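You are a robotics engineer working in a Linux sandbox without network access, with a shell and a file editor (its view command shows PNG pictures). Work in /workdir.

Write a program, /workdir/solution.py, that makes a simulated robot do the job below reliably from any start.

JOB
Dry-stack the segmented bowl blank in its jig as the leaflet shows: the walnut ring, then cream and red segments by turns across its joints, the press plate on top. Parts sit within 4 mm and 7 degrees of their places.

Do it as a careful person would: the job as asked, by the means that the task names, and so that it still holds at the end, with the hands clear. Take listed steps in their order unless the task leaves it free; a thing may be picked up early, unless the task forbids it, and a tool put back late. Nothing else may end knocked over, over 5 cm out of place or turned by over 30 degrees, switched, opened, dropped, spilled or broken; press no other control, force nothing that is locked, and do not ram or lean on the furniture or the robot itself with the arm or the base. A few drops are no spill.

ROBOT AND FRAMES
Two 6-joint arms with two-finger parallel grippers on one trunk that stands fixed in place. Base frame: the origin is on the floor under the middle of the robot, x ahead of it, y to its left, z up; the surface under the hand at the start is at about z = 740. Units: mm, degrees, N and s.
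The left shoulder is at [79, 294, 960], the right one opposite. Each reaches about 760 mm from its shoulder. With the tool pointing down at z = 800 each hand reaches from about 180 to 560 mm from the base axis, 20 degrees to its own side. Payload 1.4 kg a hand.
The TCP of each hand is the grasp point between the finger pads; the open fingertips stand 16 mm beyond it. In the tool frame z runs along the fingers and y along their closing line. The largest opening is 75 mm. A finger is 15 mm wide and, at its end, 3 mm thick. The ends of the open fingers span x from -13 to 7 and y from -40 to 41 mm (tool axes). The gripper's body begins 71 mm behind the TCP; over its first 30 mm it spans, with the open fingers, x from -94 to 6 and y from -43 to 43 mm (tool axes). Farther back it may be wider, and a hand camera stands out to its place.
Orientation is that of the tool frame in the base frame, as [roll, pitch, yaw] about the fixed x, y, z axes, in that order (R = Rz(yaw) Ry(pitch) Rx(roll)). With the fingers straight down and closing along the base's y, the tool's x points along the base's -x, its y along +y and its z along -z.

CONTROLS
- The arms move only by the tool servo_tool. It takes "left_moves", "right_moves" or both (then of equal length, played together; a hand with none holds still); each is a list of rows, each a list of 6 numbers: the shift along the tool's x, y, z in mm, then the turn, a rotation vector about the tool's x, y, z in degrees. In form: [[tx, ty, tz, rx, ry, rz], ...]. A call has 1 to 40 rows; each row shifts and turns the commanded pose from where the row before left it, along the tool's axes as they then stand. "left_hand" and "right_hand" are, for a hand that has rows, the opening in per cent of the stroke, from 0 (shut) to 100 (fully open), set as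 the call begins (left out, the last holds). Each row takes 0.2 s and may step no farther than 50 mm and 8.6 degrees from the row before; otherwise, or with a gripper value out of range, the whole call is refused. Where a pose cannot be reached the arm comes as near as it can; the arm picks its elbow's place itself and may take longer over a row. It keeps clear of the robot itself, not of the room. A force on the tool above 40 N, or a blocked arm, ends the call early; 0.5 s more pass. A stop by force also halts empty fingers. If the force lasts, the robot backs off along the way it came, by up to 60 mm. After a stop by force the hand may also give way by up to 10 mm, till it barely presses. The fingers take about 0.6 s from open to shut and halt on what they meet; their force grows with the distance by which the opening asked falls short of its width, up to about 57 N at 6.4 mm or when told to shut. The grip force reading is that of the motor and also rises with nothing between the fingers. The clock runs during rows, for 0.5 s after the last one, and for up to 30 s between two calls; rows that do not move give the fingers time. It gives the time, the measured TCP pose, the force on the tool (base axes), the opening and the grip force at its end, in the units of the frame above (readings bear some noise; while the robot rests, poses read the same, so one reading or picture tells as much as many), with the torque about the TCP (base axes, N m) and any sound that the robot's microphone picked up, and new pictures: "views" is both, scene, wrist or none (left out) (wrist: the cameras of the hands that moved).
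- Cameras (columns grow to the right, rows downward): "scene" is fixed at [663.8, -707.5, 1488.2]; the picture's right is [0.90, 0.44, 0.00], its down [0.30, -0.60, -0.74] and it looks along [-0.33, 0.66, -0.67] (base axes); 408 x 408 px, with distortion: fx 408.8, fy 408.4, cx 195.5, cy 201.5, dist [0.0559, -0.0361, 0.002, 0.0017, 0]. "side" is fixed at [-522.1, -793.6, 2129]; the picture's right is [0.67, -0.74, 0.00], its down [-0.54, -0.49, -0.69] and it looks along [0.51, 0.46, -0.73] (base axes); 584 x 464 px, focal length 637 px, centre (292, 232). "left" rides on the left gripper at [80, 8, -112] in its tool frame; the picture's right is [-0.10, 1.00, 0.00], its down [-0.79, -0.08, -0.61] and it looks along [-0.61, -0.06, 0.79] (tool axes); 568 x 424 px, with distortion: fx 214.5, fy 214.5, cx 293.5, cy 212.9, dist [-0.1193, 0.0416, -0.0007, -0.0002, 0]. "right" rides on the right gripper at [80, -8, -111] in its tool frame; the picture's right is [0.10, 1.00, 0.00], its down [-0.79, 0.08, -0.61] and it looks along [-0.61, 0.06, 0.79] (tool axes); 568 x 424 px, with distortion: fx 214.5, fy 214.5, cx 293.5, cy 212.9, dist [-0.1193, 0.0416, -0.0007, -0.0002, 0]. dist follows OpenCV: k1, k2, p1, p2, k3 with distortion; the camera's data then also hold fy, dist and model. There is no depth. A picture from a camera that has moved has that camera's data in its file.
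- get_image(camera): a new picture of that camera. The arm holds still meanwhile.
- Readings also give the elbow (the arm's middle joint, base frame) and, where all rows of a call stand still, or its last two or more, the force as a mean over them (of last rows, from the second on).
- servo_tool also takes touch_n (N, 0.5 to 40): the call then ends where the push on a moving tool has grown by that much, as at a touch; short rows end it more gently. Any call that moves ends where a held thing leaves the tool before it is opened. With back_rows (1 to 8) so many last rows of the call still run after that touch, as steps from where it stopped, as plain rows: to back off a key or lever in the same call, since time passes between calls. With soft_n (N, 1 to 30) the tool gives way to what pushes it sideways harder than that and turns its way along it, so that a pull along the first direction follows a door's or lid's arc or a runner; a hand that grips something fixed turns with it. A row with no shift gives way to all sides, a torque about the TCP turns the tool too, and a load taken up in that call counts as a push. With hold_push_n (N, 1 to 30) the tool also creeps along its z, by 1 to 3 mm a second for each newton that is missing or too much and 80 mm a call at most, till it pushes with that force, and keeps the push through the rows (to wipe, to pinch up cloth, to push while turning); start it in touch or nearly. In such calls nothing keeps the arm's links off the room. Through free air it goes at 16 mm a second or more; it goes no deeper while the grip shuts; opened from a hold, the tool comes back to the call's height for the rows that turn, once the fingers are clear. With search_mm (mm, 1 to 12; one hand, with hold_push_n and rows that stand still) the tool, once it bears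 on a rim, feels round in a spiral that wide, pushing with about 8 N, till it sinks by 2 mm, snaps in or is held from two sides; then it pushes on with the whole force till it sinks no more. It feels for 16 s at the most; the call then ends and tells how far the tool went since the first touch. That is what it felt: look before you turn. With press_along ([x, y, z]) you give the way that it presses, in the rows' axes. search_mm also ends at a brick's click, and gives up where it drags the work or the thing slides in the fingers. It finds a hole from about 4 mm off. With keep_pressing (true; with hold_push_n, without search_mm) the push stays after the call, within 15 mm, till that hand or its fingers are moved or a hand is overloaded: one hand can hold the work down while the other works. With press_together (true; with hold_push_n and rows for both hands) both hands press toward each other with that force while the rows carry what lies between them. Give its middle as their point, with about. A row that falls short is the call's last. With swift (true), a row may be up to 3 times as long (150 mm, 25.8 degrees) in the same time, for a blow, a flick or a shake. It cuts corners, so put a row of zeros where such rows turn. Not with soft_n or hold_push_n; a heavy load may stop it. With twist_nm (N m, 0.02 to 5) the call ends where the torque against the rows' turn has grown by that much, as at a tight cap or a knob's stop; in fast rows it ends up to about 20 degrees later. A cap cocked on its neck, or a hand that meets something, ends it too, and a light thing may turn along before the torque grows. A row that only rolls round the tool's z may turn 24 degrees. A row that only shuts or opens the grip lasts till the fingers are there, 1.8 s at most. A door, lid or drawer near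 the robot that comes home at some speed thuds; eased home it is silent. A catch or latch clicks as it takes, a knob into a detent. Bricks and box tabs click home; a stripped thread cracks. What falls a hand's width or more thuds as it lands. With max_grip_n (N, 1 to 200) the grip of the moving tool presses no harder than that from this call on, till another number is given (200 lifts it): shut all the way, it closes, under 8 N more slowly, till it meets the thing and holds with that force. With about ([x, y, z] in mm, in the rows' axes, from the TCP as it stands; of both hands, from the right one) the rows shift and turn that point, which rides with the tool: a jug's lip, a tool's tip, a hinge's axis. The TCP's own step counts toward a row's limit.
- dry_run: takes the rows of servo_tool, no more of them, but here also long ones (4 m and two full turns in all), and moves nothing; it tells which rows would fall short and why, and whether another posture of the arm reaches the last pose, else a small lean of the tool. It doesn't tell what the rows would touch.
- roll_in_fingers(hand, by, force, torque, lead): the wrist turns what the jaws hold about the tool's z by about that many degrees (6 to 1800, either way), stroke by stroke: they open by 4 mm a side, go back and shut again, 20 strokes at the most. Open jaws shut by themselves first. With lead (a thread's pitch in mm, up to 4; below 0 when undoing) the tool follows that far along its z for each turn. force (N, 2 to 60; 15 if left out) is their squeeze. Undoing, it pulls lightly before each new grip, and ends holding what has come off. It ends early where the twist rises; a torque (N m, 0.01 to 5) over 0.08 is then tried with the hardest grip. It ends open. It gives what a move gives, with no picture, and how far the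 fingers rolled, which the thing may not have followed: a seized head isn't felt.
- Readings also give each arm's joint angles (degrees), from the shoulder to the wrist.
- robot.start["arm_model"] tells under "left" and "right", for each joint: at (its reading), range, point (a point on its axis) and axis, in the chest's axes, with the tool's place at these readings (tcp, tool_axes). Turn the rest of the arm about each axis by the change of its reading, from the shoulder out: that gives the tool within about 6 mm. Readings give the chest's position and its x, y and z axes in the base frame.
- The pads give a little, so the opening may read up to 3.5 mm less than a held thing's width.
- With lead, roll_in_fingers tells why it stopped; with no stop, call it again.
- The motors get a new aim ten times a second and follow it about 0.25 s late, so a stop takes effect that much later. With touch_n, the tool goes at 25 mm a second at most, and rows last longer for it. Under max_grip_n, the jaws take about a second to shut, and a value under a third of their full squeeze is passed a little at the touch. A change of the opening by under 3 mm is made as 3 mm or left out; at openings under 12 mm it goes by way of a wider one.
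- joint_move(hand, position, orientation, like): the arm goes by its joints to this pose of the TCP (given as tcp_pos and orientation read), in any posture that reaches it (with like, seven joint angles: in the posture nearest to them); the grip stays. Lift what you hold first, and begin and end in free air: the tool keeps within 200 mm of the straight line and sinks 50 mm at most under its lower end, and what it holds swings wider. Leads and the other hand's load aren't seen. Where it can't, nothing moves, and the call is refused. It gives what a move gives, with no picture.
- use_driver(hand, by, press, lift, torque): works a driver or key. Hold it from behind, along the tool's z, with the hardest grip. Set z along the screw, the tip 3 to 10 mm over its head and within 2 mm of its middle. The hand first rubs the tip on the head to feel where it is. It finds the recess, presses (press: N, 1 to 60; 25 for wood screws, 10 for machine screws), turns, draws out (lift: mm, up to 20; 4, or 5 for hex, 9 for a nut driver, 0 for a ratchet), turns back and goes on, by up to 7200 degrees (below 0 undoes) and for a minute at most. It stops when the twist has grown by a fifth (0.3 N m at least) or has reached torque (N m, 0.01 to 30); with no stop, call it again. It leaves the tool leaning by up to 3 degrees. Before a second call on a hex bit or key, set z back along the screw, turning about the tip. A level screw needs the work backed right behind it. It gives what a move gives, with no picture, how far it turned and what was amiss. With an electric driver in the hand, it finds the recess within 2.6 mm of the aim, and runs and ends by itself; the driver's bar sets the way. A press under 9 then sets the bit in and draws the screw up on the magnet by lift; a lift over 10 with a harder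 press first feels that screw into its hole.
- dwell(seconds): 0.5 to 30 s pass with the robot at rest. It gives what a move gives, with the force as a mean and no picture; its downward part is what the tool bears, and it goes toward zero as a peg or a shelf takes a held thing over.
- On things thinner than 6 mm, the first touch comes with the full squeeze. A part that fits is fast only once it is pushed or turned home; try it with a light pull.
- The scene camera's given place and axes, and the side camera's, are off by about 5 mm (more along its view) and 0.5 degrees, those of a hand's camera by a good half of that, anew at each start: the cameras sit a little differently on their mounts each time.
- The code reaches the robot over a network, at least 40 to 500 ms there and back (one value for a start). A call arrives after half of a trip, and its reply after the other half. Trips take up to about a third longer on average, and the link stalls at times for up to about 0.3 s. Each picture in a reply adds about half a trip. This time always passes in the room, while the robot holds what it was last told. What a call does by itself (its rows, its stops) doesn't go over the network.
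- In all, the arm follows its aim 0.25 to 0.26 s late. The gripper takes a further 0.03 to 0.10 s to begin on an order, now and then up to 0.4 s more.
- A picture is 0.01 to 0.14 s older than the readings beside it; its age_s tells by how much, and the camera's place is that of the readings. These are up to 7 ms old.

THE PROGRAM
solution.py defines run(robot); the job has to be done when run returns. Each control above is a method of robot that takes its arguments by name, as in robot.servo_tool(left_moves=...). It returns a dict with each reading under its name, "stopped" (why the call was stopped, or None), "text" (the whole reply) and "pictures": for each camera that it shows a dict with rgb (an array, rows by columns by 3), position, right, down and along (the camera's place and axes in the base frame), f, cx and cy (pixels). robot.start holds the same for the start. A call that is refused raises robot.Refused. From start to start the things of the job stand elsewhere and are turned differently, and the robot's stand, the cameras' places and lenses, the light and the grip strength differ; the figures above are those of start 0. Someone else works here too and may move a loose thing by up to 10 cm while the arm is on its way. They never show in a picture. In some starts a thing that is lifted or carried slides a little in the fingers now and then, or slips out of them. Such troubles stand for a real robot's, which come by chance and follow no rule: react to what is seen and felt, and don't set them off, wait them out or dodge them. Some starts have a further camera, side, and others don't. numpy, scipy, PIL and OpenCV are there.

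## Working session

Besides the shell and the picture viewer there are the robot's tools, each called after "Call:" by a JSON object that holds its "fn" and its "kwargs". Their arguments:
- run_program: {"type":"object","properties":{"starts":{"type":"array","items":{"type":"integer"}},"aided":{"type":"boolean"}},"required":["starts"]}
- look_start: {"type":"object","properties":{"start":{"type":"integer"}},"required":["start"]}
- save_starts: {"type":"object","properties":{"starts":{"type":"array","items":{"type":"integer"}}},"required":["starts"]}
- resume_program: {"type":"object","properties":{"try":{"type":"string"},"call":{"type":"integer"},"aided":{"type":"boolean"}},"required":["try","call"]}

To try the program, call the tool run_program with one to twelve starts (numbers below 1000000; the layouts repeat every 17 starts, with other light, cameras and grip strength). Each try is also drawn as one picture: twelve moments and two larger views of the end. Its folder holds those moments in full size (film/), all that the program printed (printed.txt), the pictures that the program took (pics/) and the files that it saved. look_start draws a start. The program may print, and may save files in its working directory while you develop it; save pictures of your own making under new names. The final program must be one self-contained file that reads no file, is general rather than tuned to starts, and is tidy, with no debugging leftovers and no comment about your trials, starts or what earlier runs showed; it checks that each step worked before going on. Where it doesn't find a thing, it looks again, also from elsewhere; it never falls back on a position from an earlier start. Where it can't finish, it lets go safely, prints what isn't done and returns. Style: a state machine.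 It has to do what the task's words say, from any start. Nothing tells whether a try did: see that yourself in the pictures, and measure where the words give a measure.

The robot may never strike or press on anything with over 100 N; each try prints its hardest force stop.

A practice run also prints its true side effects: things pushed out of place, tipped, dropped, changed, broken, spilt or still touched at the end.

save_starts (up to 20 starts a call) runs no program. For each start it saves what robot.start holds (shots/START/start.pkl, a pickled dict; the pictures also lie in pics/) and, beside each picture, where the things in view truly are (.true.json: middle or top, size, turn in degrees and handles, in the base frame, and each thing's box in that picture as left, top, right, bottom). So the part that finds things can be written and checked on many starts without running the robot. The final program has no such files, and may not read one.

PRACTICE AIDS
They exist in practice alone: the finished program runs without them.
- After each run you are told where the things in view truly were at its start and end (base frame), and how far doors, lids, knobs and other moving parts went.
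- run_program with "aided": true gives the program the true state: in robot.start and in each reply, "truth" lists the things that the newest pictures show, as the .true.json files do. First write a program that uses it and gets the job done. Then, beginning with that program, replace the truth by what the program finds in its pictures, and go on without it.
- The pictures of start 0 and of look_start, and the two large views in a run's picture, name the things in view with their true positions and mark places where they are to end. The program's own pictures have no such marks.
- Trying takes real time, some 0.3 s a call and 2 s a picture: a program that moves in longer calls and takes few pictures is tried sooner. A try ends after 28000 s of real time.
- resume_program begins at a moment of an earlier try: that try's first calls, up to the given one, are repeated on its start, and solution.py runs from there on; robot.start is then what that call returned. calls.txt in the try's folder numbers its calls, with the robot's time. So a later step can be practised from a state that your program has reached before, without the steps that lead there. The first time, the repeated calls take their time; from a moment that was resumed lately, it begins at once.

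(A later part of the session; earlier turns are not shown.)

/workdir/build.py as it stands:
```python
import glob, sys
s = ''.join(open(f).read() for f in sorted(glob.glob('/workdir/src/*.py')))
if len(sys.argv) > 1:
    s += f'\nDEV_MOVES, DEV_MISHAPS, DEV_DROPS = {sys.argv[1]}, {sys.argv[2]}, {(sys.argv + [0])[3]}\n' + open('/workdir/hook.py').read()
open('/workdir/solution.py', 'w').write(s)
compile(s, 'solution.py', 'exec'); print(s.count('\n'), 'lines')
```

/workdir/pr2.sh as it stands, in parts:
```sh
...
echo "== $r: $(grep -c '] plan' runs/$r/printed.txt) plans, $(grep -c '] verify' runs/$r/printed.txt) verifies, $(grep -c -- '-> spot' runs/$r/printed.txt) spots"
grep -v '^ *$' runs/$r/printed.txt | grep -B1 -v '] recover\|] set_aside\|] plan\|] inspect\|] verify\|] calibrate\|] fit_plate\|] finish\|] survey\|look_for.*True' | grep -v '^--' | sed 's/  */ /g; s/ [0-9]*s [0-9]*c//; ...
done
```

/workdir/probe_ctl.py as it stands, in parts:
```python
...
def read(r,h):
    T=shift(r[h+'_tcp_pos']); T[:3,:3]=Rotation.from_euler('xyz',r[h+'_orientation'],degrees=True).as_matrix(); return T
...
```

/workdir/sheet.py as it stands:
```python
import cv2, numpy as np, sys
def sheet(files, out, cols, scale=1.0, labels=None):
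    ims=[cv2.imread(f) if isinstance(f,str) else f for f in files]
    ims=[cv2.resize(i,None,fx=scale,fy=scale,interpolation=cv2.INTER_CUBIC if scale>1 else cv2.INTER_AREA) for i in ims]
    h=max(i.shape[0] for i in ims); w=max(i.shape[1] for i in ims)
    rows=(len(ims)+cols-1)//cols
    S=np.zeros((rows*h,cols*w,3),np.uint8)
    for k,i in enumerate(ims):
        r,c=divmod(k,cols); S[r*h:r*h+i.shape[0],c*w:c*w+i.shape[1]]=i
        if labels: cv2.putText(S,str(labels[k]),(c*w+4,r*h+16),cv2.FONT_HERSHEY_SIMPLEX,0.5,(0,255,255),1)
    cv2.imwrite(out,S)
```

Call:
{"fn": "run_program", "kwargs": {"starts": [10,5,8,12,15,114,6,17], "aided": true}}

```text
start 10: the program ran to its end; ended at 2326 s after 1122 calls; force stops 0; side effects: none; picture: runs/034_start10/film.png
truly, at the start (base frame, mm): ring jig middle [452.0, 3.0, 779.0], turned 104.0 degrees; walnut segment middle [299.0, 167.0, 754.0], turned -162.0 degrees; walnut segment middle [352.0, 300.0, 758.0], turned 55.0 degrees; walnut segment middle [312.0, 404.0, 758.0], turned -83.0 degrees; walnut segment middle [388.0, 230.0, 758.0], turned -89.0 degrees; walnut segment middle [402.0, 334.0, 758.0], turned -78.0 degrees; walnut segment middle [375.0, 461.0, 758.0], turned 157.0 degrees; walnut segment middle [452.0, 236.0, 758.0], turned -81.0 degrees; walnut segment middle [557.0, 215.0, 758.0], turned -105.0 degrees; maple segment middle [325.0, -221.0, 758.0], turned -156.0 degrees; padauk segment middle [317.0, -384.0, 753.0], turned 171.0 degrees; maple segment middle [409.0, -206.0, 758.0], turned -84.0 degrees; padauk segment middle [409.0, -310.0, 758.0], turned -90.0 degrees; maple segment middle [473.0, -206.0, 758.0], turned -96.0 degrees; padauk segment middle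 [441.0, -412.0, 749.0], turned 74.0 degrees; maple segment middle [554.0, -246.0, 758.0], turned -69.0 degrees
truly, at the end (base frame, mm): ring jig middle [399.0, 18.0, 779.0], turned 108.0 degrees; walnut segment middle [414.0, -25.0, 775.0], turned 19.0 degrees; walnut segment middle [440.0, -2.0, 775.0], turned 64.0 degrees; walnut segment middle [377.0, -22.0, 775.0], turned -28.0 degrees; walnut segment middle [420.0, 59.0, 775.0], turned 152.0 degrees; walnut segment middle [386.0, 63.0, 775.0], turned -162.0 degrees; walnut segment middle [443.0, 33.0, 775.0], turned 108.0 degrees; walnut segment middle [359.0, 40.0, 775.0], turned -117.0 degrees; maple segment middle [365.0, 59.0, 793.0], turned -139.0 degrees; padauk segment middle [346.0, 24.0, 793.0], turned -95.0 degrees; maple segment middle [440.0, 52.0, 793.0], turned 130.0 degrees; padauk segment middle [453.0, 13.0, 793.0], turned 85.0 degrees; maple segment middle [435.0, -23.0, 793.0], turned 40.0 degrees; padauk segment middle [394.0, -35.0, 793.0], turned -5.0 degrees; maple segment middle [358.0, -15.0, 793.0], turned -51.0 degrees; padauk segment middle [404.0, 72.0, 793.0], turned -5.0 degrees

start 5: the program ran to its end; ended at 2564 s after 1235 calls; force stops 0; side effects: none; picture: runs/034_start5/film.png
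truly, at the start (base frame, mm): ring jig middle [430.0, 122.0, 779.0], turned -90.0 degrees; walnut segment middle [302.0, 282.0, 758.0], turned 125.0 degrees; walnut segment middle [321.0, 399.0, 758.0], turned -99.0 degrees; walnut segment middle [328.0, 531.0, 758.0], turned 138.0 degrees; walnut segment middle [373.0, 273.0, 758.0], turned -126.0 degrees; walnut segment middle [376.0, 411.0, 758.0], turned 48.0 degrees; walnut segment middle [400.0, 491.0, 758.0], turned -47.0 degrees; walnut segment middle [440.0, 301.0, 758.0], turned -90.0 degrees; walnut segment middle [515.0, 292.0, 758.0], turned 174.0 degrees; maple segment middle [343.0, -93.0, 758.0], turned -84.0 degrees; padauk segment middle [318.0, -156.0, 758.0], turned 4.0 degrees; maple segment middle [407.0, -92.0, 758.0], turned -83.0 degrees; padauk segment middle [417.0, -233.0, 758.0], turned 59.0 degrees; maple segment middle [471.0, -92.0, 758.0], turned -95.0 degrees; padauk segment middle [476.0, -215.0, 758.0], turned -90.0 degrees; maple segment middle [567.0, -50.0, 758.0], turned -153.0 degrees
truly, at the end (base frame, mm): ring jig middle [430.0, 122.0, 779.0], turned -90.0 degrees; walnut segment middle [397.0, 154.0, 775.0], turned -135.0 degrees; walnut segment middle [462.0, 155.0, 775.0], turned 134.0 degrees; walnut segment middle [477.0, 122.0, 775.0], turned 90.0 degrees; walnut segment middle [429.0, 167.0, 775.0], turned 179.0 degrees; walnut segment middle [383.0, 122.0, 775.0], turned -90.0 degrees; walnut segment middle [430.0, 76.0, 775.0], turned 1.0 degrees; walnut segment middle [396.0, 90.0, 775.0], turned -46.0 degrees; walnut segment middle [462.0, 90.0, 775.0], turned 46.0 degrees; maple segment middle [451.0, 73.0, 793.0], turned 23.0 degrees; padauk segment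 middle [481.0, 103.0, 793.0], turned 69.0 degrees; maple segment middle [381.0, 101.0, 793.0], turned -65.0 degrees; padauk segment middle [449.0, 171.0, 793.0], turned 159.0 degrees; maple segment middle [408.0, 170.0, 793.0], turned -155.0 degrees; padauk segment middle [409.0, 72.0, 793.0], turned -21.0 degrees; maple segment middle [479.0, 144.0, 793.0], turned -66.0 degrees

start 8: the program ran to its end; ended at 2690 s after 1201 calls; force stops 0; side effects: none; picture: runs/034_start8/film.png
truly, at the start (base frame, mm): ring jig middle [430.0, 122.0, 779.0], turned -90.0 degrees; walnut segment middle [311.0, 292.0, 758.0], turned 25.0 degrees; walnut segment middle [327.0, 406.0, 758.0], turned -97.0 degrees; walnut segment middle [314.0, 481.0, 758.0], turned 131.0 degrees; walnut segment middle [381.0, 301.0, 758.0], turned 16.0 degrees; walnut segment middle [400.0, 391.0, 758.0], turned -7.0 degrees; walnut segment middle [392.0, 542.0, 758.0], turned -19.0 degrees; walnut segment middle [460.0, 305.0, 758.0], turned 22.0 degrees; walnut segment middle [513.0, 310.0, 758.0], turned -94.0 degrees; maple segment middle [302.0, -91.0, 758.0], turned -150.0 degrees; padauk segment middle [342.0, -252.0, 758.0], turned -114.0 degrees; maple segment middle [368.0, -69.0, 758.0], turned 95.0 degrees; padauk segment middle [372.0, -179.0, 758.0], turned -9.0 degrees; maple segment middle [468.0, -103.0, 758.0], turned -95.0 degrees; padauk segment middle [469.0, -207.0, 758.0], turned -88.0 degrees; maple segment middle [531.0, -69.0, 758.0], turned 134.0 degrees
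truly, at the end (base frame, mm): ring jig middle [430.0, 122.0, 779.0], turned -90.0 degrees; walnut segment middle [429.0, 77.0, 775.0], turned 0.0 degrees; walnut segment middle [429.0, 168.0, 775.0], turned -180.0 degrees; walnut segment middle [463.0, 154.0, 775.0], turned 135.0 degrees; walnut segment middle [384.0, 122.0, 775.0], turned -90.0 degrees; walnut segment middle [397.0, 154.0, 775.0], turned -135.0 degrees; walnut segment middle [476.0, 121.0, 775.0], turned 90.0 degrees; walnut segment middle [397.0, 90.0, 775.0], turned -45.0 degrees; walnut segment middle [463.0, 88.0, 775.0], turned 45.0 degrees; maple segment middle [452.0, 74.0, 793.0], turned 23.0 degrees; padauk segment middle [449.0, 171.0, 793.0], turned -22.0 degrees; maple segment middle [480.0, 142.0, 793.0], turned 114.0 degrees; padauk segment middle [380.0, 142.0, 793.0], turned -112.0 degrees; maple segment middle [409.0, 169.0, 793.0], turned 23.0 degrees; padauk segment middle [480.0, 102.0, 793.0], turned 68.0 degrees; maple segment middle [380.0, 102.0, 793.0], turned -67.0 degrees

start 12: the program ran to its end; ended at 2475 s after 1222 calls; force stops 0; side effects: none; picture: runs/034_start12/film.png
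truly, at the start (base frame, mm): ring jig middle [315.0, 97.0, 779.0], turned 41.0 degrees; walnut segment middle [220.0, 329.0, 758.0], turned -95.0 degrees; walnut segment middle [234.0, 397.0, 758.0], turned -153.0 degrees; walnut segment middle [223.0, 478.0, 758.0], turned 40.0 degrees; walnut segment middle [280.0, 323.0, 758.0], turned -100.0 degrees; walnut segment middle [289.0, 412.0, 758.0], turned -93.0 degrees; walnut segment middle [298.0, 502.0, 758.0], turned -99.0 degrees; walnut segment middle [344.0, 316.0, 758.0], turned -92.0 degrees; walnut segment middle [414.0, 347.0, 758.0], turned -87.0 degrees; maple segment middle [232.0, -193.0, 758.0], turned 3.0 degrees; padauk segment middle [236.0, -273.0, 758.0], turned 163.0 degrees; maple segment middle [307.0, -110.0, 758.0], turned -82.0 degrees; padauk segment middle [311.0, -214.0, 758.0], turned -88.0 degrees; maple segment middle [371.0, -107.0, 758.0], turned -94.0 degrees; padauk segment middle [375.0, -211.0, 758.0], turned -87.0 degrees; maple segment middle [456.0, -91.0, 758.0], turned -114.0 degrees
truly, at the end (base frame, mm): ring jig middle [315.0, 97.0, 779.0], turned 41.0 degrees; walnut segment middle [361.0, 92.0, 775.0], turned 84.0 degrees; walnut segment middle [350.0, 128.0, 775.0], turned 131.0 degrees; walnut segment middle [269.0, 101.0, 775.0], turned -95.0 degrees; walnut segment middle [284.0, 132.0, 775.0], turned -139.0 degrees; walnut segment middle [318.0, 143.0, 775.0], turned 176.0 degrees; walnut segment middle [343.0, 61.0, 775.0], turned 38.0 degrees; walnut segment middle [310.0, 51.0, 775.0], turned -6.0 degrees; walnut segment middle [279.0, 68.0, 775.0], turned -50.0 degrees; maple segment middle [330.0, 46.0, 793.0], turned 16.0 degrees; padauk segment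 middle [339.0, 144.0, 793.0], turned 154.0 degrees; maple segment middle [263.0, 80.0, 793.0], turned -72.0 degrees; padauk segment middle [290.0, 48.0, 793.0], turned -28.0 degrees; maple segment middle [365.0, 114.0, 793.0], turned 108.0 degrees; padauk segment middle [266.0, 121.0, 793.0], turned -117.0 degrees; maple segment middle [299.0, 149.0, 793.0], turned 19.0 degrees

start 15: the program ran to its end; ended at 2391 s after 1142 calls; force stops 0; side effects: none; picture: runs/034_start15/film.png
truly, at the start (base frame, mm): ring jig middle [332.0, 98.0, 779.0], turned 81.0 degrees; walnut segment middle [189.0, 325.0, 758.0], turned 29.0 degrees; walnut segment middle [224.0, 436.0, 758.0], turned -99.0 degrees; walnut segment middle [230.0, 526.0, 758.0], turned -92.0 degrees; walnut segment middle [291.0, 376.0, 758.0], turned 111.0 degrees; walnut segment middle [305.0, 445.0, 758.0], turned 77.0 degrees; walnut segment middle [285.0, 549.0, 758.0], turned -135.0 degrees; walnut segment middle [349.0, 373.0, 758.0], turned -95.0 degrees; walnut segment middle [405.0, 375.0, 758.0], turned -30.0 degrees; maple segment middle [198.0, -107.0, 758.0], turned 125.0 degrees; padauk segment middle [183.0, -205.0, 758.0], turned 52.0 degrees; maple segment middle [277.0, -87.0, 758.0], turned -84.0 degrees; padauk segment middle [277.0, -169.0, 758.0], turned 120.0 degrees; maple segment middle [341.0, -88.0, 758.0], turned -96.0 degrees; padauk segment middle [338.0, -224.0, 758.0], turned -115.0 degrees; maple segment middle [429.0, -134.0, 758.0], turned -137.0 degrees
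truly, at the end (base frame, mm): ring jig middle [332.0, 98.0, 779.0], turned 81.0 degrees; walnut segment middle [378.0, 91.0, 775.0], turned 81.0 degrees; walnut segment middle [370.0, 126.0, 775.0], turned 126.0 degrees; walnut segment middle [339.0, 143.0, 775.0], turned 171.0 degrees; walnut segment middle [325.0, 53.0, 775.0], turned -10.0 degrees; walnut segment middle [287.0, 106.0, 775.0], turned -99.0 degrees; walnut segment middle [360.0, 60.0, 775.0], turned 36.0 degrees; walnut segment middle [305.0, 136.0, 775.0], turned -144.0 degrees; walnut segment middle [294.0, 73.0, 775.0], turned -54.0 degrees; maple segment middle [320.0, 150.0, 793.0], turned 14.0 degrees; padauk segment middle [360.0, 144.0, 793.0], turned 149.0 degrees; maple segment middle [344.0, 45.0, 793.0], turned 13.0 degrees; padauk segment middle [305.0, 51.0, 793.0], turned -32.0 degrees; maple segment middle [281.0, 85.0, 793.0], turned -76.0 degrees; padauk segment middle [286.0, 126.0, 793.0], turned -121.0 degrees; maple segment middle [383.0, 111.0, 793.0], turned 104.0 degrees

start 114: the program ran to its end; ended at 2761 s after 1393 calls; force stops 0; side effects: none; picture: runs/034_start114/film.png
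truly, at the start (base frame, mm): ring jig middle [315.0, 97.0, 779.0], turned 41.0 degrees; walnut segment middle [220.0, 329.0, 758.0], turned -95.0 degrees; walnut segment middle [234.0, 397.0, 758.0], turned -153.0 degrees; walnut segment middle [223.0, 478.0, 758.0], turned 40.0 degrees; walnut segment middle [280.0, 323.0, 758.0], turned -100.0 degrees; walnut segment middle [289.0, 412.0, 758.0], turned -93.0 degrees; walnut segment middle [298.0, 502.0, 758.0], turned -99.0 degrees; walnut segment middle [344.0, 316.0, 758.0], turned -92.0 degrees; walnut segment middle [414.0, 347.0, 758.0], turned -87.0 degrees; maple segment middle [232.0, -193.0, 758.0], turned 3.0 degrees; padauk segment middle [236.0, -273.0, 758.0], turned 163.0 degrees; maple segment middle [307.0, -110.0, 758.0], turned -82.0 degrees; padauk segment middle [311.0, -214.0, 758.0], turned -88.0 degrees; maple segment middle [371.0, -107.0, 758.0], turned -94.0 degrees; padauk segment middle [375.0, -211.0, 758.0], turned -87.0 degrees; maple segment middle [456.0, -91.0, 758.0], turned -114.0 degrees
truly, at the end (base frame, mm): ring jig middle [315.0, 97.0, 779.0], turned 41.0 degrees; walnut segment middle [350.0, 127.0, 775.0], turned -49.0 degrees; walnut segment middle [318.0, 140.0, 775.0], turned 176.0 degrees; walnut segment middle [284.0, 132.0, 775.0], turned -139.0 degrees; walnut segment middle [362.0, 94.0, 775.0], turned 86.0 degrees; walnut segment middle [346.0, 62.0, 775.0], turned 41.0 degrees; walnut segment middle [280.0, 68.0, 775.0], turned -49.0 degrees; walnut segment middle [269.0, 100.0, 775.0], turned -94.0 degrees; maple segment middle [332.0, 45.0, 793.0], turned 23.0 degrees; padauk segment middle [363.0, 73.0, 793.0], turned 64.0 degrees; maple segment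 middle [265.0, 80.0, 793.0], turned 110.0 degrees; padauk segment middle [292.0, 49.0, 793.0], turned -27.0 degrees; maple segment middle [298.0, 149.0, 793.0], turned -162.0 degrees; padauk segment middle [338.0, 145.0, 793.0], turned 153.0 degrees; maple segment middle [365.0, 113.0, 793.0], turned 109.0 degrees; padauk segment middle [266.0, 120.0, 793.0], turned -116.0 degrees

start 6: the program ran to its end; ended at 2429 s after 1088 calls; force stops 0; side effects: none; picture: runs/034_start6/film.png
truly, at the start (base frame, mm): ring jig middle [347.0, 110.0, 779.0], turned -156.0 degrees; walnut segment middle [216.0, 355.0, 758.0], turned -94.0 degrees; walnut segment middle [223.0, 445.0, 758.0], turned -100.0 degrees; walnut segment middle [230.0, 535.0, 758.0], turned -93.0 degrees; walnut segment middle [276.0, 350.0, 758.0], turned -99.0 degrees; walnut segment middle [283.0, 440.0, 758.0], turned -92.0 degrees; walnut segment middle [290.0, 530.0, 758.0], turned -98.0 degrees; walnut segment middle [351.0, 369.0, 758.0], turned 151.0 degrees; walnut segment middle [405.0, 340.0, 758.0], turned -97.0 degrees; maple segment middle [234.0, -129.0, 758.0], turned -9.0 degrees; padauk segment middle [217.0, -246.0, 758.0], turned 157.0 degrees; maple segment middle [309.0, -106.0, 758.0], turned -84.0 degrees; padauk segment middle [309.0, -210.0, 758.0], turned -90.0 degrees; maple segment middle [373.0, -106.0, 758.0], turned -96.0 degrees; padauk segment middle [397.0, -212.0, 758.0], turned 24.0 degrees; maple segment middle [437.0, -106.0, 758.0], turned -95.0 degrees
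truly, at the end (base frame, mm): ring jig middle [347.0, 110.0, 779.0], turned -156.0 degrees; walnut segment middle [331.0, 66.0, 775.0], turned -21.0 degrees; walnut segment middle [366.0, 67.0, 775.0], turned 24.0 degrees; walnut segment middle [388.0, 128.0, 775.0], turned 115.0 degrees; walnut segment middle [304.0, 91.0, 775.0], turned -66.0 degrees; walnut segment middle [327.0, 151.0, 775.0], turned -156.0 degrees; walnut segment middle [303.0, 125.0, 775.0], turned -111.0 degrees; walnut segment middle [362.0, 151.0, 775.0], turned 159.0 degrees; walnut segment middle [390.0, 93.0, 775.0], turned 68.0 degrees; maple segment middle [293.0, 108.0, 793.0], turned -89.0 degrees; padauk segment middle [384.0, 149.0, 793.0], turned -42.0 degrees; maple segment middle [348.0, 57.0, 793.0], turned 1.0 degrees; padauk segment middle [310.0, 71.0, 793.0], turned -42.0 degrees; maple segment middle [400.0, 112.0, 793.0], turned -88.0 degrees; padauk segment middle [386.0, 72.0, 793.0], turned 46.0 degrees; maple segment middle [344.0, 163.0, 793.0], turned -177.0 degrees

start 17: the program ran to its end; ended at 2526 s after 1210 calls; force stops 0; side effects: none; picture: runs/034_start17/film.png
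truly, at the start (base frame, mm): ring jig middle [455.0, 64.0, 779.0], turned -30.0 degrees; walnut segment middle [319.0, 264.0, 758.0], turned 85.0 degrees; walnut segment middle [331.0, 390.0, 758.0], turned -93.0 degrees; walnut segment middle [320.0, 512.0, 758.0], turned -50.0 degrees; walnut segment middle [394.0, 302.0, 758.0], turned -92.0 degrees; walnut segment middle [370.0, 385.0, 758.0], turned -89.0 degrees; walnut segment middle [383.0, 509.0, 758.0], turned 55.0 degrees; walnut segment middle [444.0, 302.0, 758.0], turned 85.0 degrees; walnut segment middle [517.0, 281.0, 758.0], turned -143.0 degrees; maple segment middle [315.0, -212.0, 758.0], turned 33.0 degrees; padauk segment middle [311.0, -303.0, 758.0], turned -121.0 degrees; maple segment middle [406.0, -183.0, 758.0], turned 166.0 degrees; padauk segment middle [391.0, -356.0, 749.0], turned -89.0 degrees; maple segment middle [473.0, -156.0, 758.0], turned -96.0 degrees; padauk segment middle [473.0, -260.0, 758.0], turned -89.0 degrees; maple segment middle [537.0, -156.0, 758.0], turned -95.0 degrees
truly, at the end (base frame, mm): ring jig middle [444.0, 72.0, 779.0], turned -28.0 degrees; walnut segment middle [430.0, 114.0, 775.0], turned -163.0 degrees; walnut segment middle [421.0, 31.0, 775.0], turned -28.0 degrees; walnut segment middle [402.0, 93.0, 775.0], turned -118.0 degrees; walnut segment middle [485.0, 50.0, 775.0], turned 62.0 degrees; walnut segment middle [399.0, 58.0, 775.0], turned -73.0 degrees; walnut segment middle [457.0, 27.0, 775.0], turned 17.0 degrees; walnut segment middle [465.0, 113.0, 775.0], turned 152.0 degrees; walnut segment middle [488.0, 86.0, 775.0], turned 108.0 degrees; maple segment middle [478.0, 29.0, 793.0], turned 41.0 degrees; padauk segment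 middle [390.0, 77.0, 793.0], turned -96.0 degrees; maple segment middle [410.0, 113.0, 793.0], turned -142.0 degrees; padauk segment middle [450.0, 126.0, 793.0], turned 175.0 degrees; maple segment middle [485.0, 104.0, 793.0], turned 130.0 degrees; padauk segment middle [439.0, 18.0, 793.0], turned -6.0 degrees; maple segment middle [403.0, 38.0, 793.0], turned -51.0 degrees
```

```bash
cd /workdir && cat ends.py; for r in 10 5 8 12 15 114 6 17; do echo "== $r"; grep -v '^ *$' runs/034_start$r/printed.txt | grep 'DROPPED\|^[a-z_]*: \|^The\|^not\|RECK\|Trace\|verify None' | sed 's/  */ /g; s/ [0-9]*s [0-9]*c//; s/\[ /[/g' | cut -c1-110 | uniq -c | head -12; done
python - <<'E'
from sheet import sheet
import glob
fs=[sorted(glob.glob(f'runs/034_start{r}/pics/*'))  for r in (10,5,8,12,15,114,6,17)]
fs=[[x for x in f if x.endswith('.png')] for f in fs]
import re
last=[max(f,key=lambda x:int(re.findall(r'/(\d+)_',x)[-1])) for f in fs]
print(last)
sheet(last,'v/a.png',4,0.8,[10,5,8,12,15,114,6,17])
E
```

```text
import numpy as np
# true end states as listed in the replies: jig (x y yaw) | walnut | cream | red
E = {
204: "439 72 -27|395 59 -72,481 52 63,459 114 153,417 32 -28,398 94 -117,453 29 17,425 116 -162,483 86 108|476 30 40,480 108 130,405 114 -139,398 38 -50|385 78 -95,492 68 85,435 19 -6",
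205: "401 99 15|413 55 14,360 122 -119,445 111 105,388 144 -164,377 59 -31,441 76 60,422 139 151,356 87 -75|443 133 128,435 58 38,367 140 -142,359 65 -52|454 93 83,346 106 -97,395 46 -7",
206: "387 141 6|351 171 -129,423 112 51,392 95 6,433 147 96,415 177 141|361 188 -151,341 116 -62,412 94 28,433 166 119|336 157 -106,439 126 73,372 90 -17,402 192 164",
207: "342 136 27|364 95 27,327 94 -18,298 151 -108,321 177 -152,383 158 118,300 116 -63,355 181 163,387 122 72|337 189 -175,395 139 96,288 130 -85,346 82 5|376 177 140,383 99 48,300 169 -130",
208: "398 107 135|430 140 135,398 154 179,444 107 90,365 75 -46,366 140 -136,397 61 -1,352 108 -91|447 128 112,419 57 22,377 157 -157,348 86 -67|348 128 -112,419 156 158,377 58 -23,447 87 67",
209: "430 122 -90|429 168 -180,397 155 -135,383 123 -90,462 155 135,477 123 90,429 76 0,462 90 45|450 73 22,381 102 -68,411 171 -158,479 141 112|451 171 158,380 143 -113,409 73 -22,479 101 67",
210: "347 110 -156|330 67 -21,366 67 24,305 91 -66,362 154 160,389 128 115,327 151 -156,390 93 70|349 56 2,401 113 92,293 108 -87,345 162 -177|383 149 138,310 71 -43,385 74 47,307 146 -133",
211: "456 138 -45|424 171 -135,456 185 180,488 171 135,410 140 -90,501 138 89,489 105 45,422 106 -46,457 91 -1|407 118 -68,475 89 22,505 157 112,436 187 -158|434 89 -23,406 158 -113,478 187 157",
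212: "430 122 -90|477 121 90,429 169 -180,397 155 -135,429 76 0,384 123 -90,463 89 44|451 73 23,478 142 114,409 170 -156,381 101 -67|410 73 -23,449 171 159,379 141 -111,479 102 68",
213: "316 142 67|334 99 22,274 160 -112,357 160 112,297 100 -23,299 185 -157,333 185 158,359 124 67|317 196 180,316 90 -1,263 143 -90,370 142 90|279 180 -135,278 104 -45,354 180 135,354 105 45",
214: "418 30 111|461 11 66,374 13 -69,398 -12 -25,401 73 -159,436 73 156,461 47 112,376 49 -114,435 -13 22|381 68 -136,453 -11 43,457 67 134,380 -7 -47|365 31 -92,472 30 89,416 -25 -2",
215: "340 131 96|386 135 96,369 167 141,345 85 7,305 160 -129,294 126 -83,376 101 51|314 177 -151,366 84 29,293 104 -61,386 156 120|355 183 165,324 79 -16,391 116 75,289 146 -106",
216: "315 97 41|361 94 87,349 128 132,269 100 -95,311 51 -4,318 144 176,286 130 -139,280 67 -50|367 114 109,333 46 18,264 80 -71,297 148 -162|339 145 154,363 74 64,267 121 -116,291 49 -26",
217: "465 53 -77|504 28 58,426 78 -122,510 64 103,439 15 -33,420 43 -78,454 98 -167,488 92 148,475 7 13|497 8 35,508 85 126,435 95 -143,421 22 -55|474 106 171,412 61 -100,457 -2 -9",
218: "441 75 -75|482 53 61,463 116 151,429 119 -165,401 99 -120,396 64 -75,455 31 16|484 109 128,474 32 38,399 42 -53,409 118 -142|448 129 173,494 68 83,434 22 -7,388 82 -97",
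219: "332 98 81|378 90 82,360 60 36,369 125 127,304 134 -144,286 105 -99,338 144 171,294 71 -54,324 52 -9|383 110 104,345 46 13,319 149 -166,281 84 -76|360 144 149,305 51 -32,287 125 -121",
220: "444 45 -83|438 91 -172,398 40 -83,481 17 52,407 73 -128,415 9 -38,490 51 97,472 82 142,449 0 9|472 -2 29,490 72 119,397 18 -60,417 92 -151|429 -6 -16,392 60 -105,496 30 74",
}
def check(E):
    for s, t in E.items():
        j, *rings = t.split('|'); jx, jy, ja = map(float, j.split()); worst = [0, 0]; slots = []
        for ring, R, off in zip(rings, (45.9, 53.5, 53.5), (0, 22.5, 22.5)):
            ks = []
            for p in ring.split(','):
                x, y, a = map(float, p.split()); ang = np.degrees(np.arctan2(y - jy, x - jx))
                k = round((ang - ja - off) / 45); n = ja + off + 45 * k; ks.append(k % 8)
                worst = np.maximum(worst, [np.hypot(x - jx - R * np.cos(np.radians(n)), y - jy - R * np.sin(np.radians(n))), abs((a - n - 90 + 180) % 360 - 180)])
            slots.append(sorted(ks))
        print(s, 'worst %.1f mm %.1f deg' % tuple(worst), slots)
if __name__ == '__main__': check(E)
== 10
      1  [747] DROPPED plate at [434.3 79.6 825.2] jig [420.3 28.1 766.2] gap 53
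      1 carry: test drop
      1 verify: gone from the stack: cream, red
      1 plan: no part that is needed next can be taken to its place
      1 [1121] verify None worst [2.3 0.9 0.5 1.5]
      1 The blank is stacked and the press plate is on.
== 5
      1 plan: no part that is needed next can be taken to its place
      1  [760] DROPPED plate at [457.3 233.5 827.1] jig [431.3 122.8 766.8] gap 114
      1 carry: test drop
      1 verify: gone from the stack: cream
      1 [1234] verify None worst [1.7 1. 0.4 2.5]
      1 The blank is stacked and the press plate is on.
== 8
      1  [748] DROPPED plate at [460.6 233.7 827.3] jig [430.6 122. 766.8] gap 116
      1 carry: test drop
      1 verify: gone from the stack: red
      1 grip: the fingers do not hold the cream part
      1 [1200] verify None worst [2.3 0.8 0.5 1. ]
      1 The blank is stacked and the press plate is on.
== 12
      1  [714] DROPPED plate at [324.9 126.8 830.1] jig [315.8 97. 766.6] gap 31
      1 carry: test drop
      1 verify: gone from the stack: red
      1 verify: gone from the stack: walnut, cream
      1 [1221] verify None worst [2. 0.8 0.3 1.8]
      1 The blank is stacked and the press plate is on.
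== 15
      1  [749] DROPPED plate at [337.9 114.9 828.6] jig [332.3 98.4 765.3] gap 17
      1 carry: test drop
      1 verify: gone from the stack: cream, cream, red
      1 plan: no part that is needed next can be taken to its place
      1 [1141] verify None worst [2. 0.9 0.5 1.1]
      1 The blank is stacked and the press plate is on.
== 114
      1 grip: the fingers do not hold the walnut part
      1  [798] DROPPED plate at [352. 209.4 828.3] jig [316.2 97.1 766.3] gap 118
      1 carry: test drop
      1 verify: gone from the stack: cream
      1 carry: the right arm was stopped: stopped in row 6 (right hand): the held thing left the tool; the commanded p
      1 [1392] verify None worst [2.2 0.7 0.8 3.3]
      1 The blank is stacked and the press plate is on.
== 6
      1  [716] DROPPED plate at [364.5 163.3 827.7] jig [347.3 108.7 765.6] gap 57
      1 carry: test drop
      1 verify: gone from the stack: red
      1 grip: the fingers do not hold the cream part
      1 [1087] verify None worst [2.1 0.9 0.5 1.7]
      1 The blank is stacked and the press plate is on.
== 17
      1  [784] DROPPED plate at [447.2 83.6 826.6] jig [444.1 73. 766.1] gap 11
      1 carry: test drop
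      1 verify: gone from the stack: cream, red
      1 verify: gone from the stack: cream
      1 plan: no part that is needed next can be taken to its place
      1 grip: the fingers are blocked on their way to the part
      1 [1209] verify None worst [2.2 1. 0.5 1.1]
      1 The blank is stacked and the press plate is on.
['runs/034_start10/pics/1186_left.png', 'runs/034_start5/pics/1302_left.png', 'runs/034_start8/pics/1269_left.png', 'runs/034_start12/pics/1288_right.png', 'runs/034_start15/pics/1207_right.png', 'runs/034_start114/pics/1460_right.png', 'runs/034_start6/pics/1152_left.png', 'runs/034_start17/pics/1277_left.png']
```

View /workdir/v/a.png

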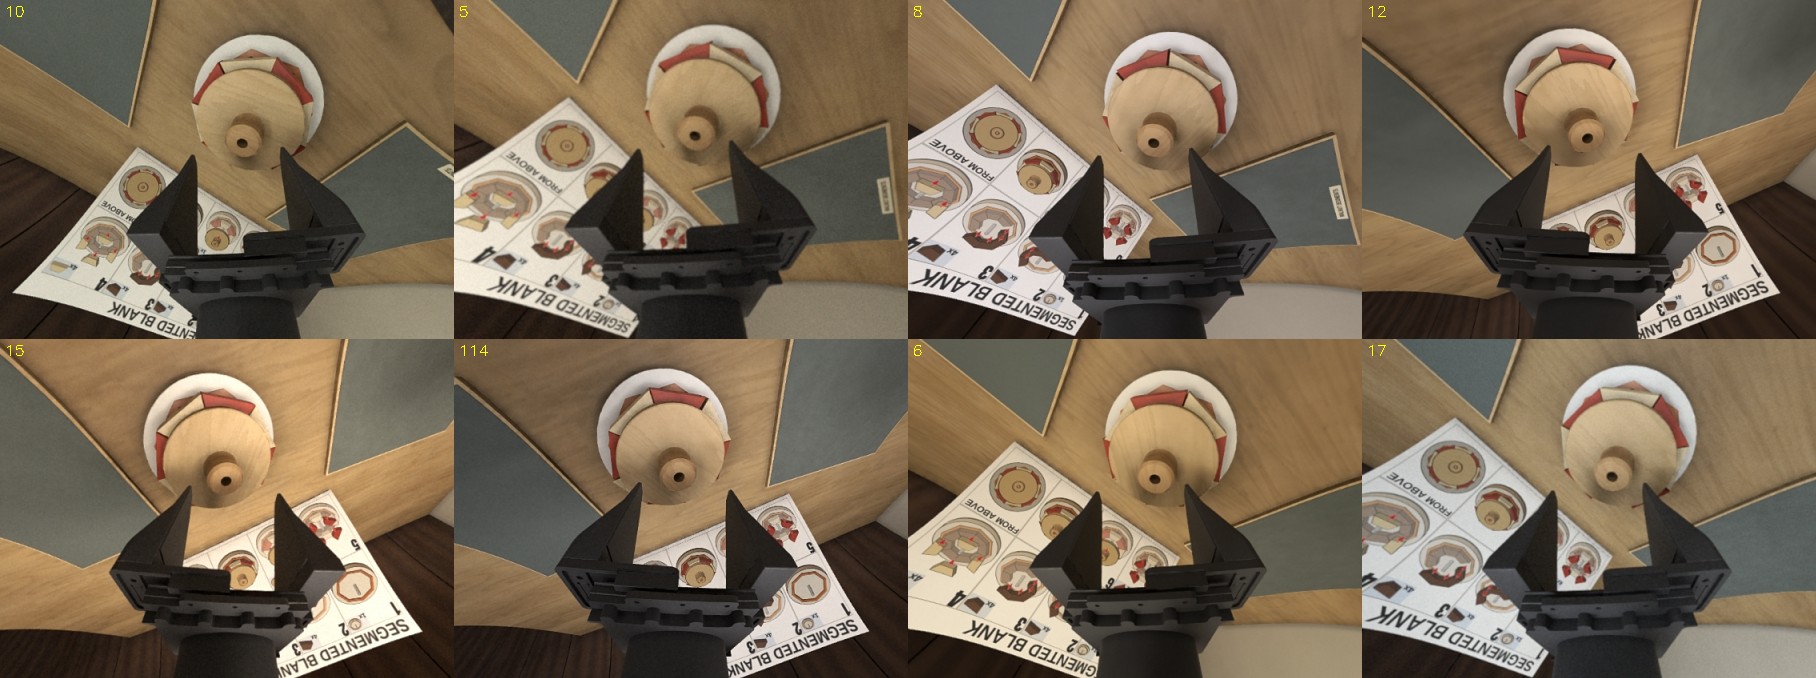

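```bash
cd /workdir && grep -v '^ *$' runs/034_start5/printed.txt | grep -n -B14 -A8 -m1 '^plan: no' | sed 's/  */ /g; s/ [0-9]*s [0-9]*c//; s/\[ /[/g' | cut -c1-130; echo; grep -v '^ *$' runs/034_start114/printed.txt | grep -B4 -A6 'held thing left\|do not hold' | sed 's/  */ /g; s/ [0-9]*s [0-9]*c//; s/\[ /[/g' | cut -c1-130; head -8 runs/034_start5/printed.txt
```

```text
4-[53] plan walnut [300.6 283.5 758.6] tilt 0 left cost 1.2 lean 0 -> jig [-32.5 32.5 9. ]
5-[87] inspect miss [-0.7 0.6 -0.2 0.1]
6-[87] plan walnut [376.9 412.4 758.6] tilt 0 left cost 1.3 lean 0 -> jig [-45.9 0. 9. ]
7-[124] inspect miss [1.5 0.2 -0.4 -0.7]
8-[124] plan walnut [374.5 271.5 758.6] tilt 0 left cost 1.3 lean 0 -> jig [0. 45.9 9. ]
9-[157] inspect miss [-1.2 0.5 0. 0.4]
10-[157] plan walnut [441.5 299.7 758.6] tilt 0 left cost 1.4 lean 0 -> jig [-32.5 -32.5 9. ]
11-[191] inspect miss [0.1 0.4 -0.1 0.4]
12-[191] plan walnut [322.7 401.6 758.6] tilt 0 left cost 1.5 lean 0 -> jig [32.5 32.5 9. ]
13-[226] inspect miss [-0.9 0. 0. -1. ]
14-[226] plan walnut [328.3 533. 758.6] tilt 0 left cost 1.5 lean 0 -> jig [45.9 0. 9. ]
15-[259] inspect miss [0.5 1.8 0.1 0.4]
16-[259] plan walnut [517.1 294.2 758.6] tilt 0 left cost 2.1 lean 0 -> jig [32.5 -32.5 9. ]
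17-[292] inspect miss [-0.8 -0.5 0.1 0.2]
18:plan: no part that is needed next can be taken to its place
19-[293] recover 
20-[300] verify walnut worst [1.6 0.3 0.3 0.9]
21-[325] survey [('walnut', 8), ('cream', 4), ('red', 4), ('plate', 1)] merit 0.80
22-[325] plan walnut [401.3 491.6 758.6] tilt 0 left cost 1.6 lean 0 -> jig [0. -45.9 9. ]
23-[359] inspect miss [-0.3 -0.5 -0.2 0.3]
24-[366] verify cream worst [1.6 0.3 0.4 0.9]
25-[366] plan cream [407.5 -90. 758.6] tilt 0 right cost 1.2 lean 10 -> jig [-49.4 -20.5 27. ]
26-[397] inspect miss [-1.3 -1.1 0.3 -1. ]

[128] inspect miss [-0.1 0.4 0.1 -0.5]
[128] plan walnut [414.6 348.5 758.2] tilt 0 left cost 1.2 lean 0 -> jig [-45.9 0. 9. ]
[164] inspect miss [0.3 0.3 -0.1 -0.1]
[164] plan walnut [285.7 413.8 758.2] tilt 0 left cost 1.2 lean 0 -> jig [32.5 32.5 9. ]
grip: the fingers do not hold the walnut part
[172] recover 
 [182] look_for walnut [284.3 131.3 774.7] True
[182] verify walnut worst [0.6 0.1 0.3 0.6]
[207] survey [('walnut', 8), ('cream', 4), ('red', 4), ('plate', 1)] merit 0.88
[207] plan walnut [343.2 317.6 758.2] tilt 0 left cost 1.2 lean 0 -> jig [-32.5 -32.5 9. ]
[242] inspect miss [-0.2 -0.5 -0.1 -0.2]
--
[1278] plan red [373. -94.2 757. ] tilt 0 right cost 2.8 lean 10 -> jig [-20.5 -49.4 27. ]
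[1311] inspect miss [0.4 -0.1 0.1 -0.9]
[1318] verify plate worst [2.2 0.6 0.6 3.4]
[1318] plan plate [271.6 -127. 749. ] tilt 0 right cost 0.6 lean 0 -> jig [-0. 0. 36.]
carry: the right arm was stopped: stopped in row 6 (right hand): the held thing left the tool; the commanded pose is now the measu
[1329] recover 
[1336] verify plate worst [2.2 0.5 0.5 3.3]
[1361] survey [('walnut', 8), ('cream', 4), ('red', 4), ('plate', 1)] merit 0.88
[1361] plan plate [271.1 -125.8 749.2] tilt 0 right cost 0.9 lean 0 -> jig [0. 0. 36.]
[1381] fit_plate 
[1385] inspect miss [-0.5 0.3 -0.8 -0.2]
plate drops due [114.8987429637532]
[28 72s 15c] calibrate 
[53 130s 40c] survey [('walnut', 8), ('cream', 4), ('red', 4), ('plate', 1)] merit 0.80
[53 130s 41c] plan walnut [300.6 283.5 758.6] tilt 0 left cost 1.2 lean 0 -> jig [-32.5  32.5   9. ]
[87 210s 42c] inspect miss [-0.7  0.6 -0.2  0.1]
[87 210s 43c] plan walnut [376.9 412.4 758.6] tilt 0 left cost 1.3 lean 0 -> jig [-45.9   0.    9. ]
[124 270s 45c] inspect miss [ 1.5  0.2 -0.4 -0.7]
[124 270s 45c] plan walnut [374.5 271.5 758.6] tilt 0 left cost 1.3 lean 0 -> jig [ 0.  45.9  9. ]
```

```bash
cd /workdir && python build.py && cp solution.py final_c.py && wc -l solution.py && awk 'length>120' solution.py | wc -l && grep -n -i -E "hook|truth|trial|start [0-9]|open\(|pickle|debug" solution.py | head -20; python -c "import ast;ast.parse(open('solution.py').read())"; python -m pyflakes solution.py 2>&1 | head; cat ends.py; cat pr2.sh
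```

```text
2196 lines
2196 solution.py
0
454:        """For each trial step of the pose, how well edges and tints agree with the picture."""
491:TRIALS = np.random.default_rng(0).standard_normal((500, 6))
492:TRIALS = np.vstack([np.zeros(6), TRIALS, -TRIALS])
503:        steps = TRIALS @ np.linalg.cholesky(scatter).T
python3.13: No module named pyflakes
import numpy as np
# true end states as listed in the replies: jig (x y yaw) | walnut | cream | red
E = {
204: "439 72 -27|395 59 -72,481 52 63,459 114 153,417 32 -28,398 94 -117,453 29 17,425 116 -162,483 86 108|476 30 40,480 108 130,405 114 -139,398 38 -50|385 78 -95,492 68 85,435 19 -6",
205: "401 99 15|413 55 14,360 122 -119,445 111 105,388 144 -164,377 59 -31,441 76 60,422 139 151,356 87 -75|443 133 128,435 58 38,367 140 -142,359 65 -52|454 93 83,346 106 -97,395 46 -7",
206: "387 141 6|351 171 -129,423 112 51,392 95 6,433 147 96,415 177 141|361 188 -151,341 116 -62,412 94 28,433 166 119|336 157 -106,439 126 73,372 90 -17,402 192 164",
207: "342 136 27|364 95 27,327 94 -18,298 151 -108,321 177 -152,383 158 118,300 116 -63,355 181 163,387 122 72|337 189 -175,395 139 96,288 130 -85,346 82 5|376 177 140,383 99 48,300 169 -130",
208: "398 107 135|430 140 135,398 154 179,444 107 90,365 75 -46,366 140 -136,397 61 -1,352 108 -91|447 128 112,419 57 22,377 157 -157,348 86 -67|348 128 -112,419 156 158,377 58 -23,447 87 67",
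209: "430 122 -90|429 168 -180,397 155 -135,383 123 -90,462 155 135,477 123 90,429 76 0,462 90 45|450 73 22,381 102 -68,411 171 -158,479 141 112|451 171 158,380 143 -113,409 73 -22,479 101 67",
210: "347 110 -156|330 67 -21,366 67 24,305 91 -66,362 154 160,389 128 115,327 151 -156,390 93 70|349 56 2,401 113 92,293 108 -87,345 162 -177|383 149 138,310 71 -43,385 74 47,307 146 -133",
211: "456 138 -45|424 171 -135,456 185 180,488 171 135,410 140 -90,501 138 89,489 105 45,422 106 -46,457 91 -1|407 118 -68,475 89 22,505 157 112,436 187 -158|434 89 -23,406 158 -113,478 187 157",
212: "430 122 -90|477 121 90,429 169 -180,397 155 -135,429 76 0,384 123 -90,463 89 44|451 73 23,478 142 114,409 170 -156,381 101 -67|410 73 -23,449 171 159,379 141 -111,479 102 68",
213: "316 142 67|334 99 22,274 160 -112,357 160 112,297 100 -23,299 185 -157,333 185 158,359 124 67|317 196 180,316 90 -1,263 143 -90,370 142 90|279 180 -135,278 104 -45,354 180 135,354 105 45",
214: "418 30 111|461 11 66,374 13 -69,398 -12 -25,401 73 -159,436 73 156,461 47 112,376 49 -114,435 -13 22|381 68 -136,453 -11 43,457 67 134,380 -7 -47|365 31 -92,472 30 89,416 -25 -2",
215: "340 131 96|386 135 96,369 167 141,345 85 7,305 160 -129,294 126 -83,376 101 51|314 177 -151,366 84 29,293 104 -61,386 156 120|355 183 165,324 79 -16,391 116 75,289 146 -106",
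216: "315 97 41|361 94 87,349 128 132,269 100 -95,311 51 -4,318 144 176,286 130 -139,280 67 -50|367 114 109,333 46 18,264 80 -71,297 148 -162|339 145 154,363 74 64,267 121 -116,291 49 -26",
217: "465 53 -77|504 28 58,426 78 -122,510 64 103,439 15 -33,420 43 -78,454 98 -167,488 92 148,475 7 13|497 8 35,508 85 126,435 95 -143,421 22 -55|474 106 171,412 61 -100,457 -2 -9",
218: "441 75 -75|482 53 61,463 116 151,429 119 -165,401 99 -120,396 64 -75,455 31 16|484 109 128,474 32 38,399 42 -53,409 118 -142|448 129 173,494 68 83,434 22 -7,388 82 -97",
219: "332 98 81|378 90 82,360 60 36,369 125 127,304 134 -144,286 105 -99,338 144 171,294 71 -54,324 52 -9|383 110 104,345 46 13,319 149 -166,281 84 -76|360 144 149,305 51 -32,287 125 -121",
220: "444 45 -83|438 91 -172,398 40 -83,481 17 52,407 73 -128,415 9 -38,490 51 97,472 82 142,449 0 9|472 -2 29,490 72 119,397 18 -60,417 92 -151|429 -6 -16,392 60 -105,496 30 74",
}
def check(E):
    for s, t in E.items():
        j, *rings = t.split('|'); jx, jy, ja = map(float, j.split()); worst = [0, 0]; slots = []
        for ring, R, off in zip(rings, (45.9, 53.5, 53.5), (0, 22.5, 22.5)):
            ks = []
            for p in ring.split(','):
                x, y, a = map(float, p.split()); ang = np.degrees(np.arctan2(y - jy, x - jx))
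                k = round((ang - ja - off) / 45); n = ja + off + 45 * k; ks.append(k % 8)
                worst = np.maximum(worst, [np.hypot(x - jx - R * np.cos(np.radians(n)), y - jy - R * np.sin(np.radians(n))), abs((a - n - 90 + 180) % 360 - 180)])
            slots.append(sorted(ks))
        print(s, 'worst %.1f mm %.1f deg' % tuple(worst), slots)
if __name__ == '__main__': check(E)
#!/bin/bash
# one-line digest of runs: only the unusual lines
for r in "$@"; do
echo "== $r: $(grep -c '] plan' runs/$r/printed.txt) plans, $(grep -c '] verify' runs/$r/printed.txt) verifies, $(grep -c -- '-> spot' runs/$r/printed.txt) spots"
grep -v '^ *$' runs/$r/printed.txt | grep -B1 -v '] recover\|] set_aside\|] plan\|] inspect\|] verify\|] calibrate\|] fit_plate\|] finish\|] survey\|look_for.*True' | grep -v '^--' | sed 's/  */ /g; s/ [0-9]*s [0-9]*c//; s/\[ /[/g' | cut -c1-120 | head -${N:-24}
done
```

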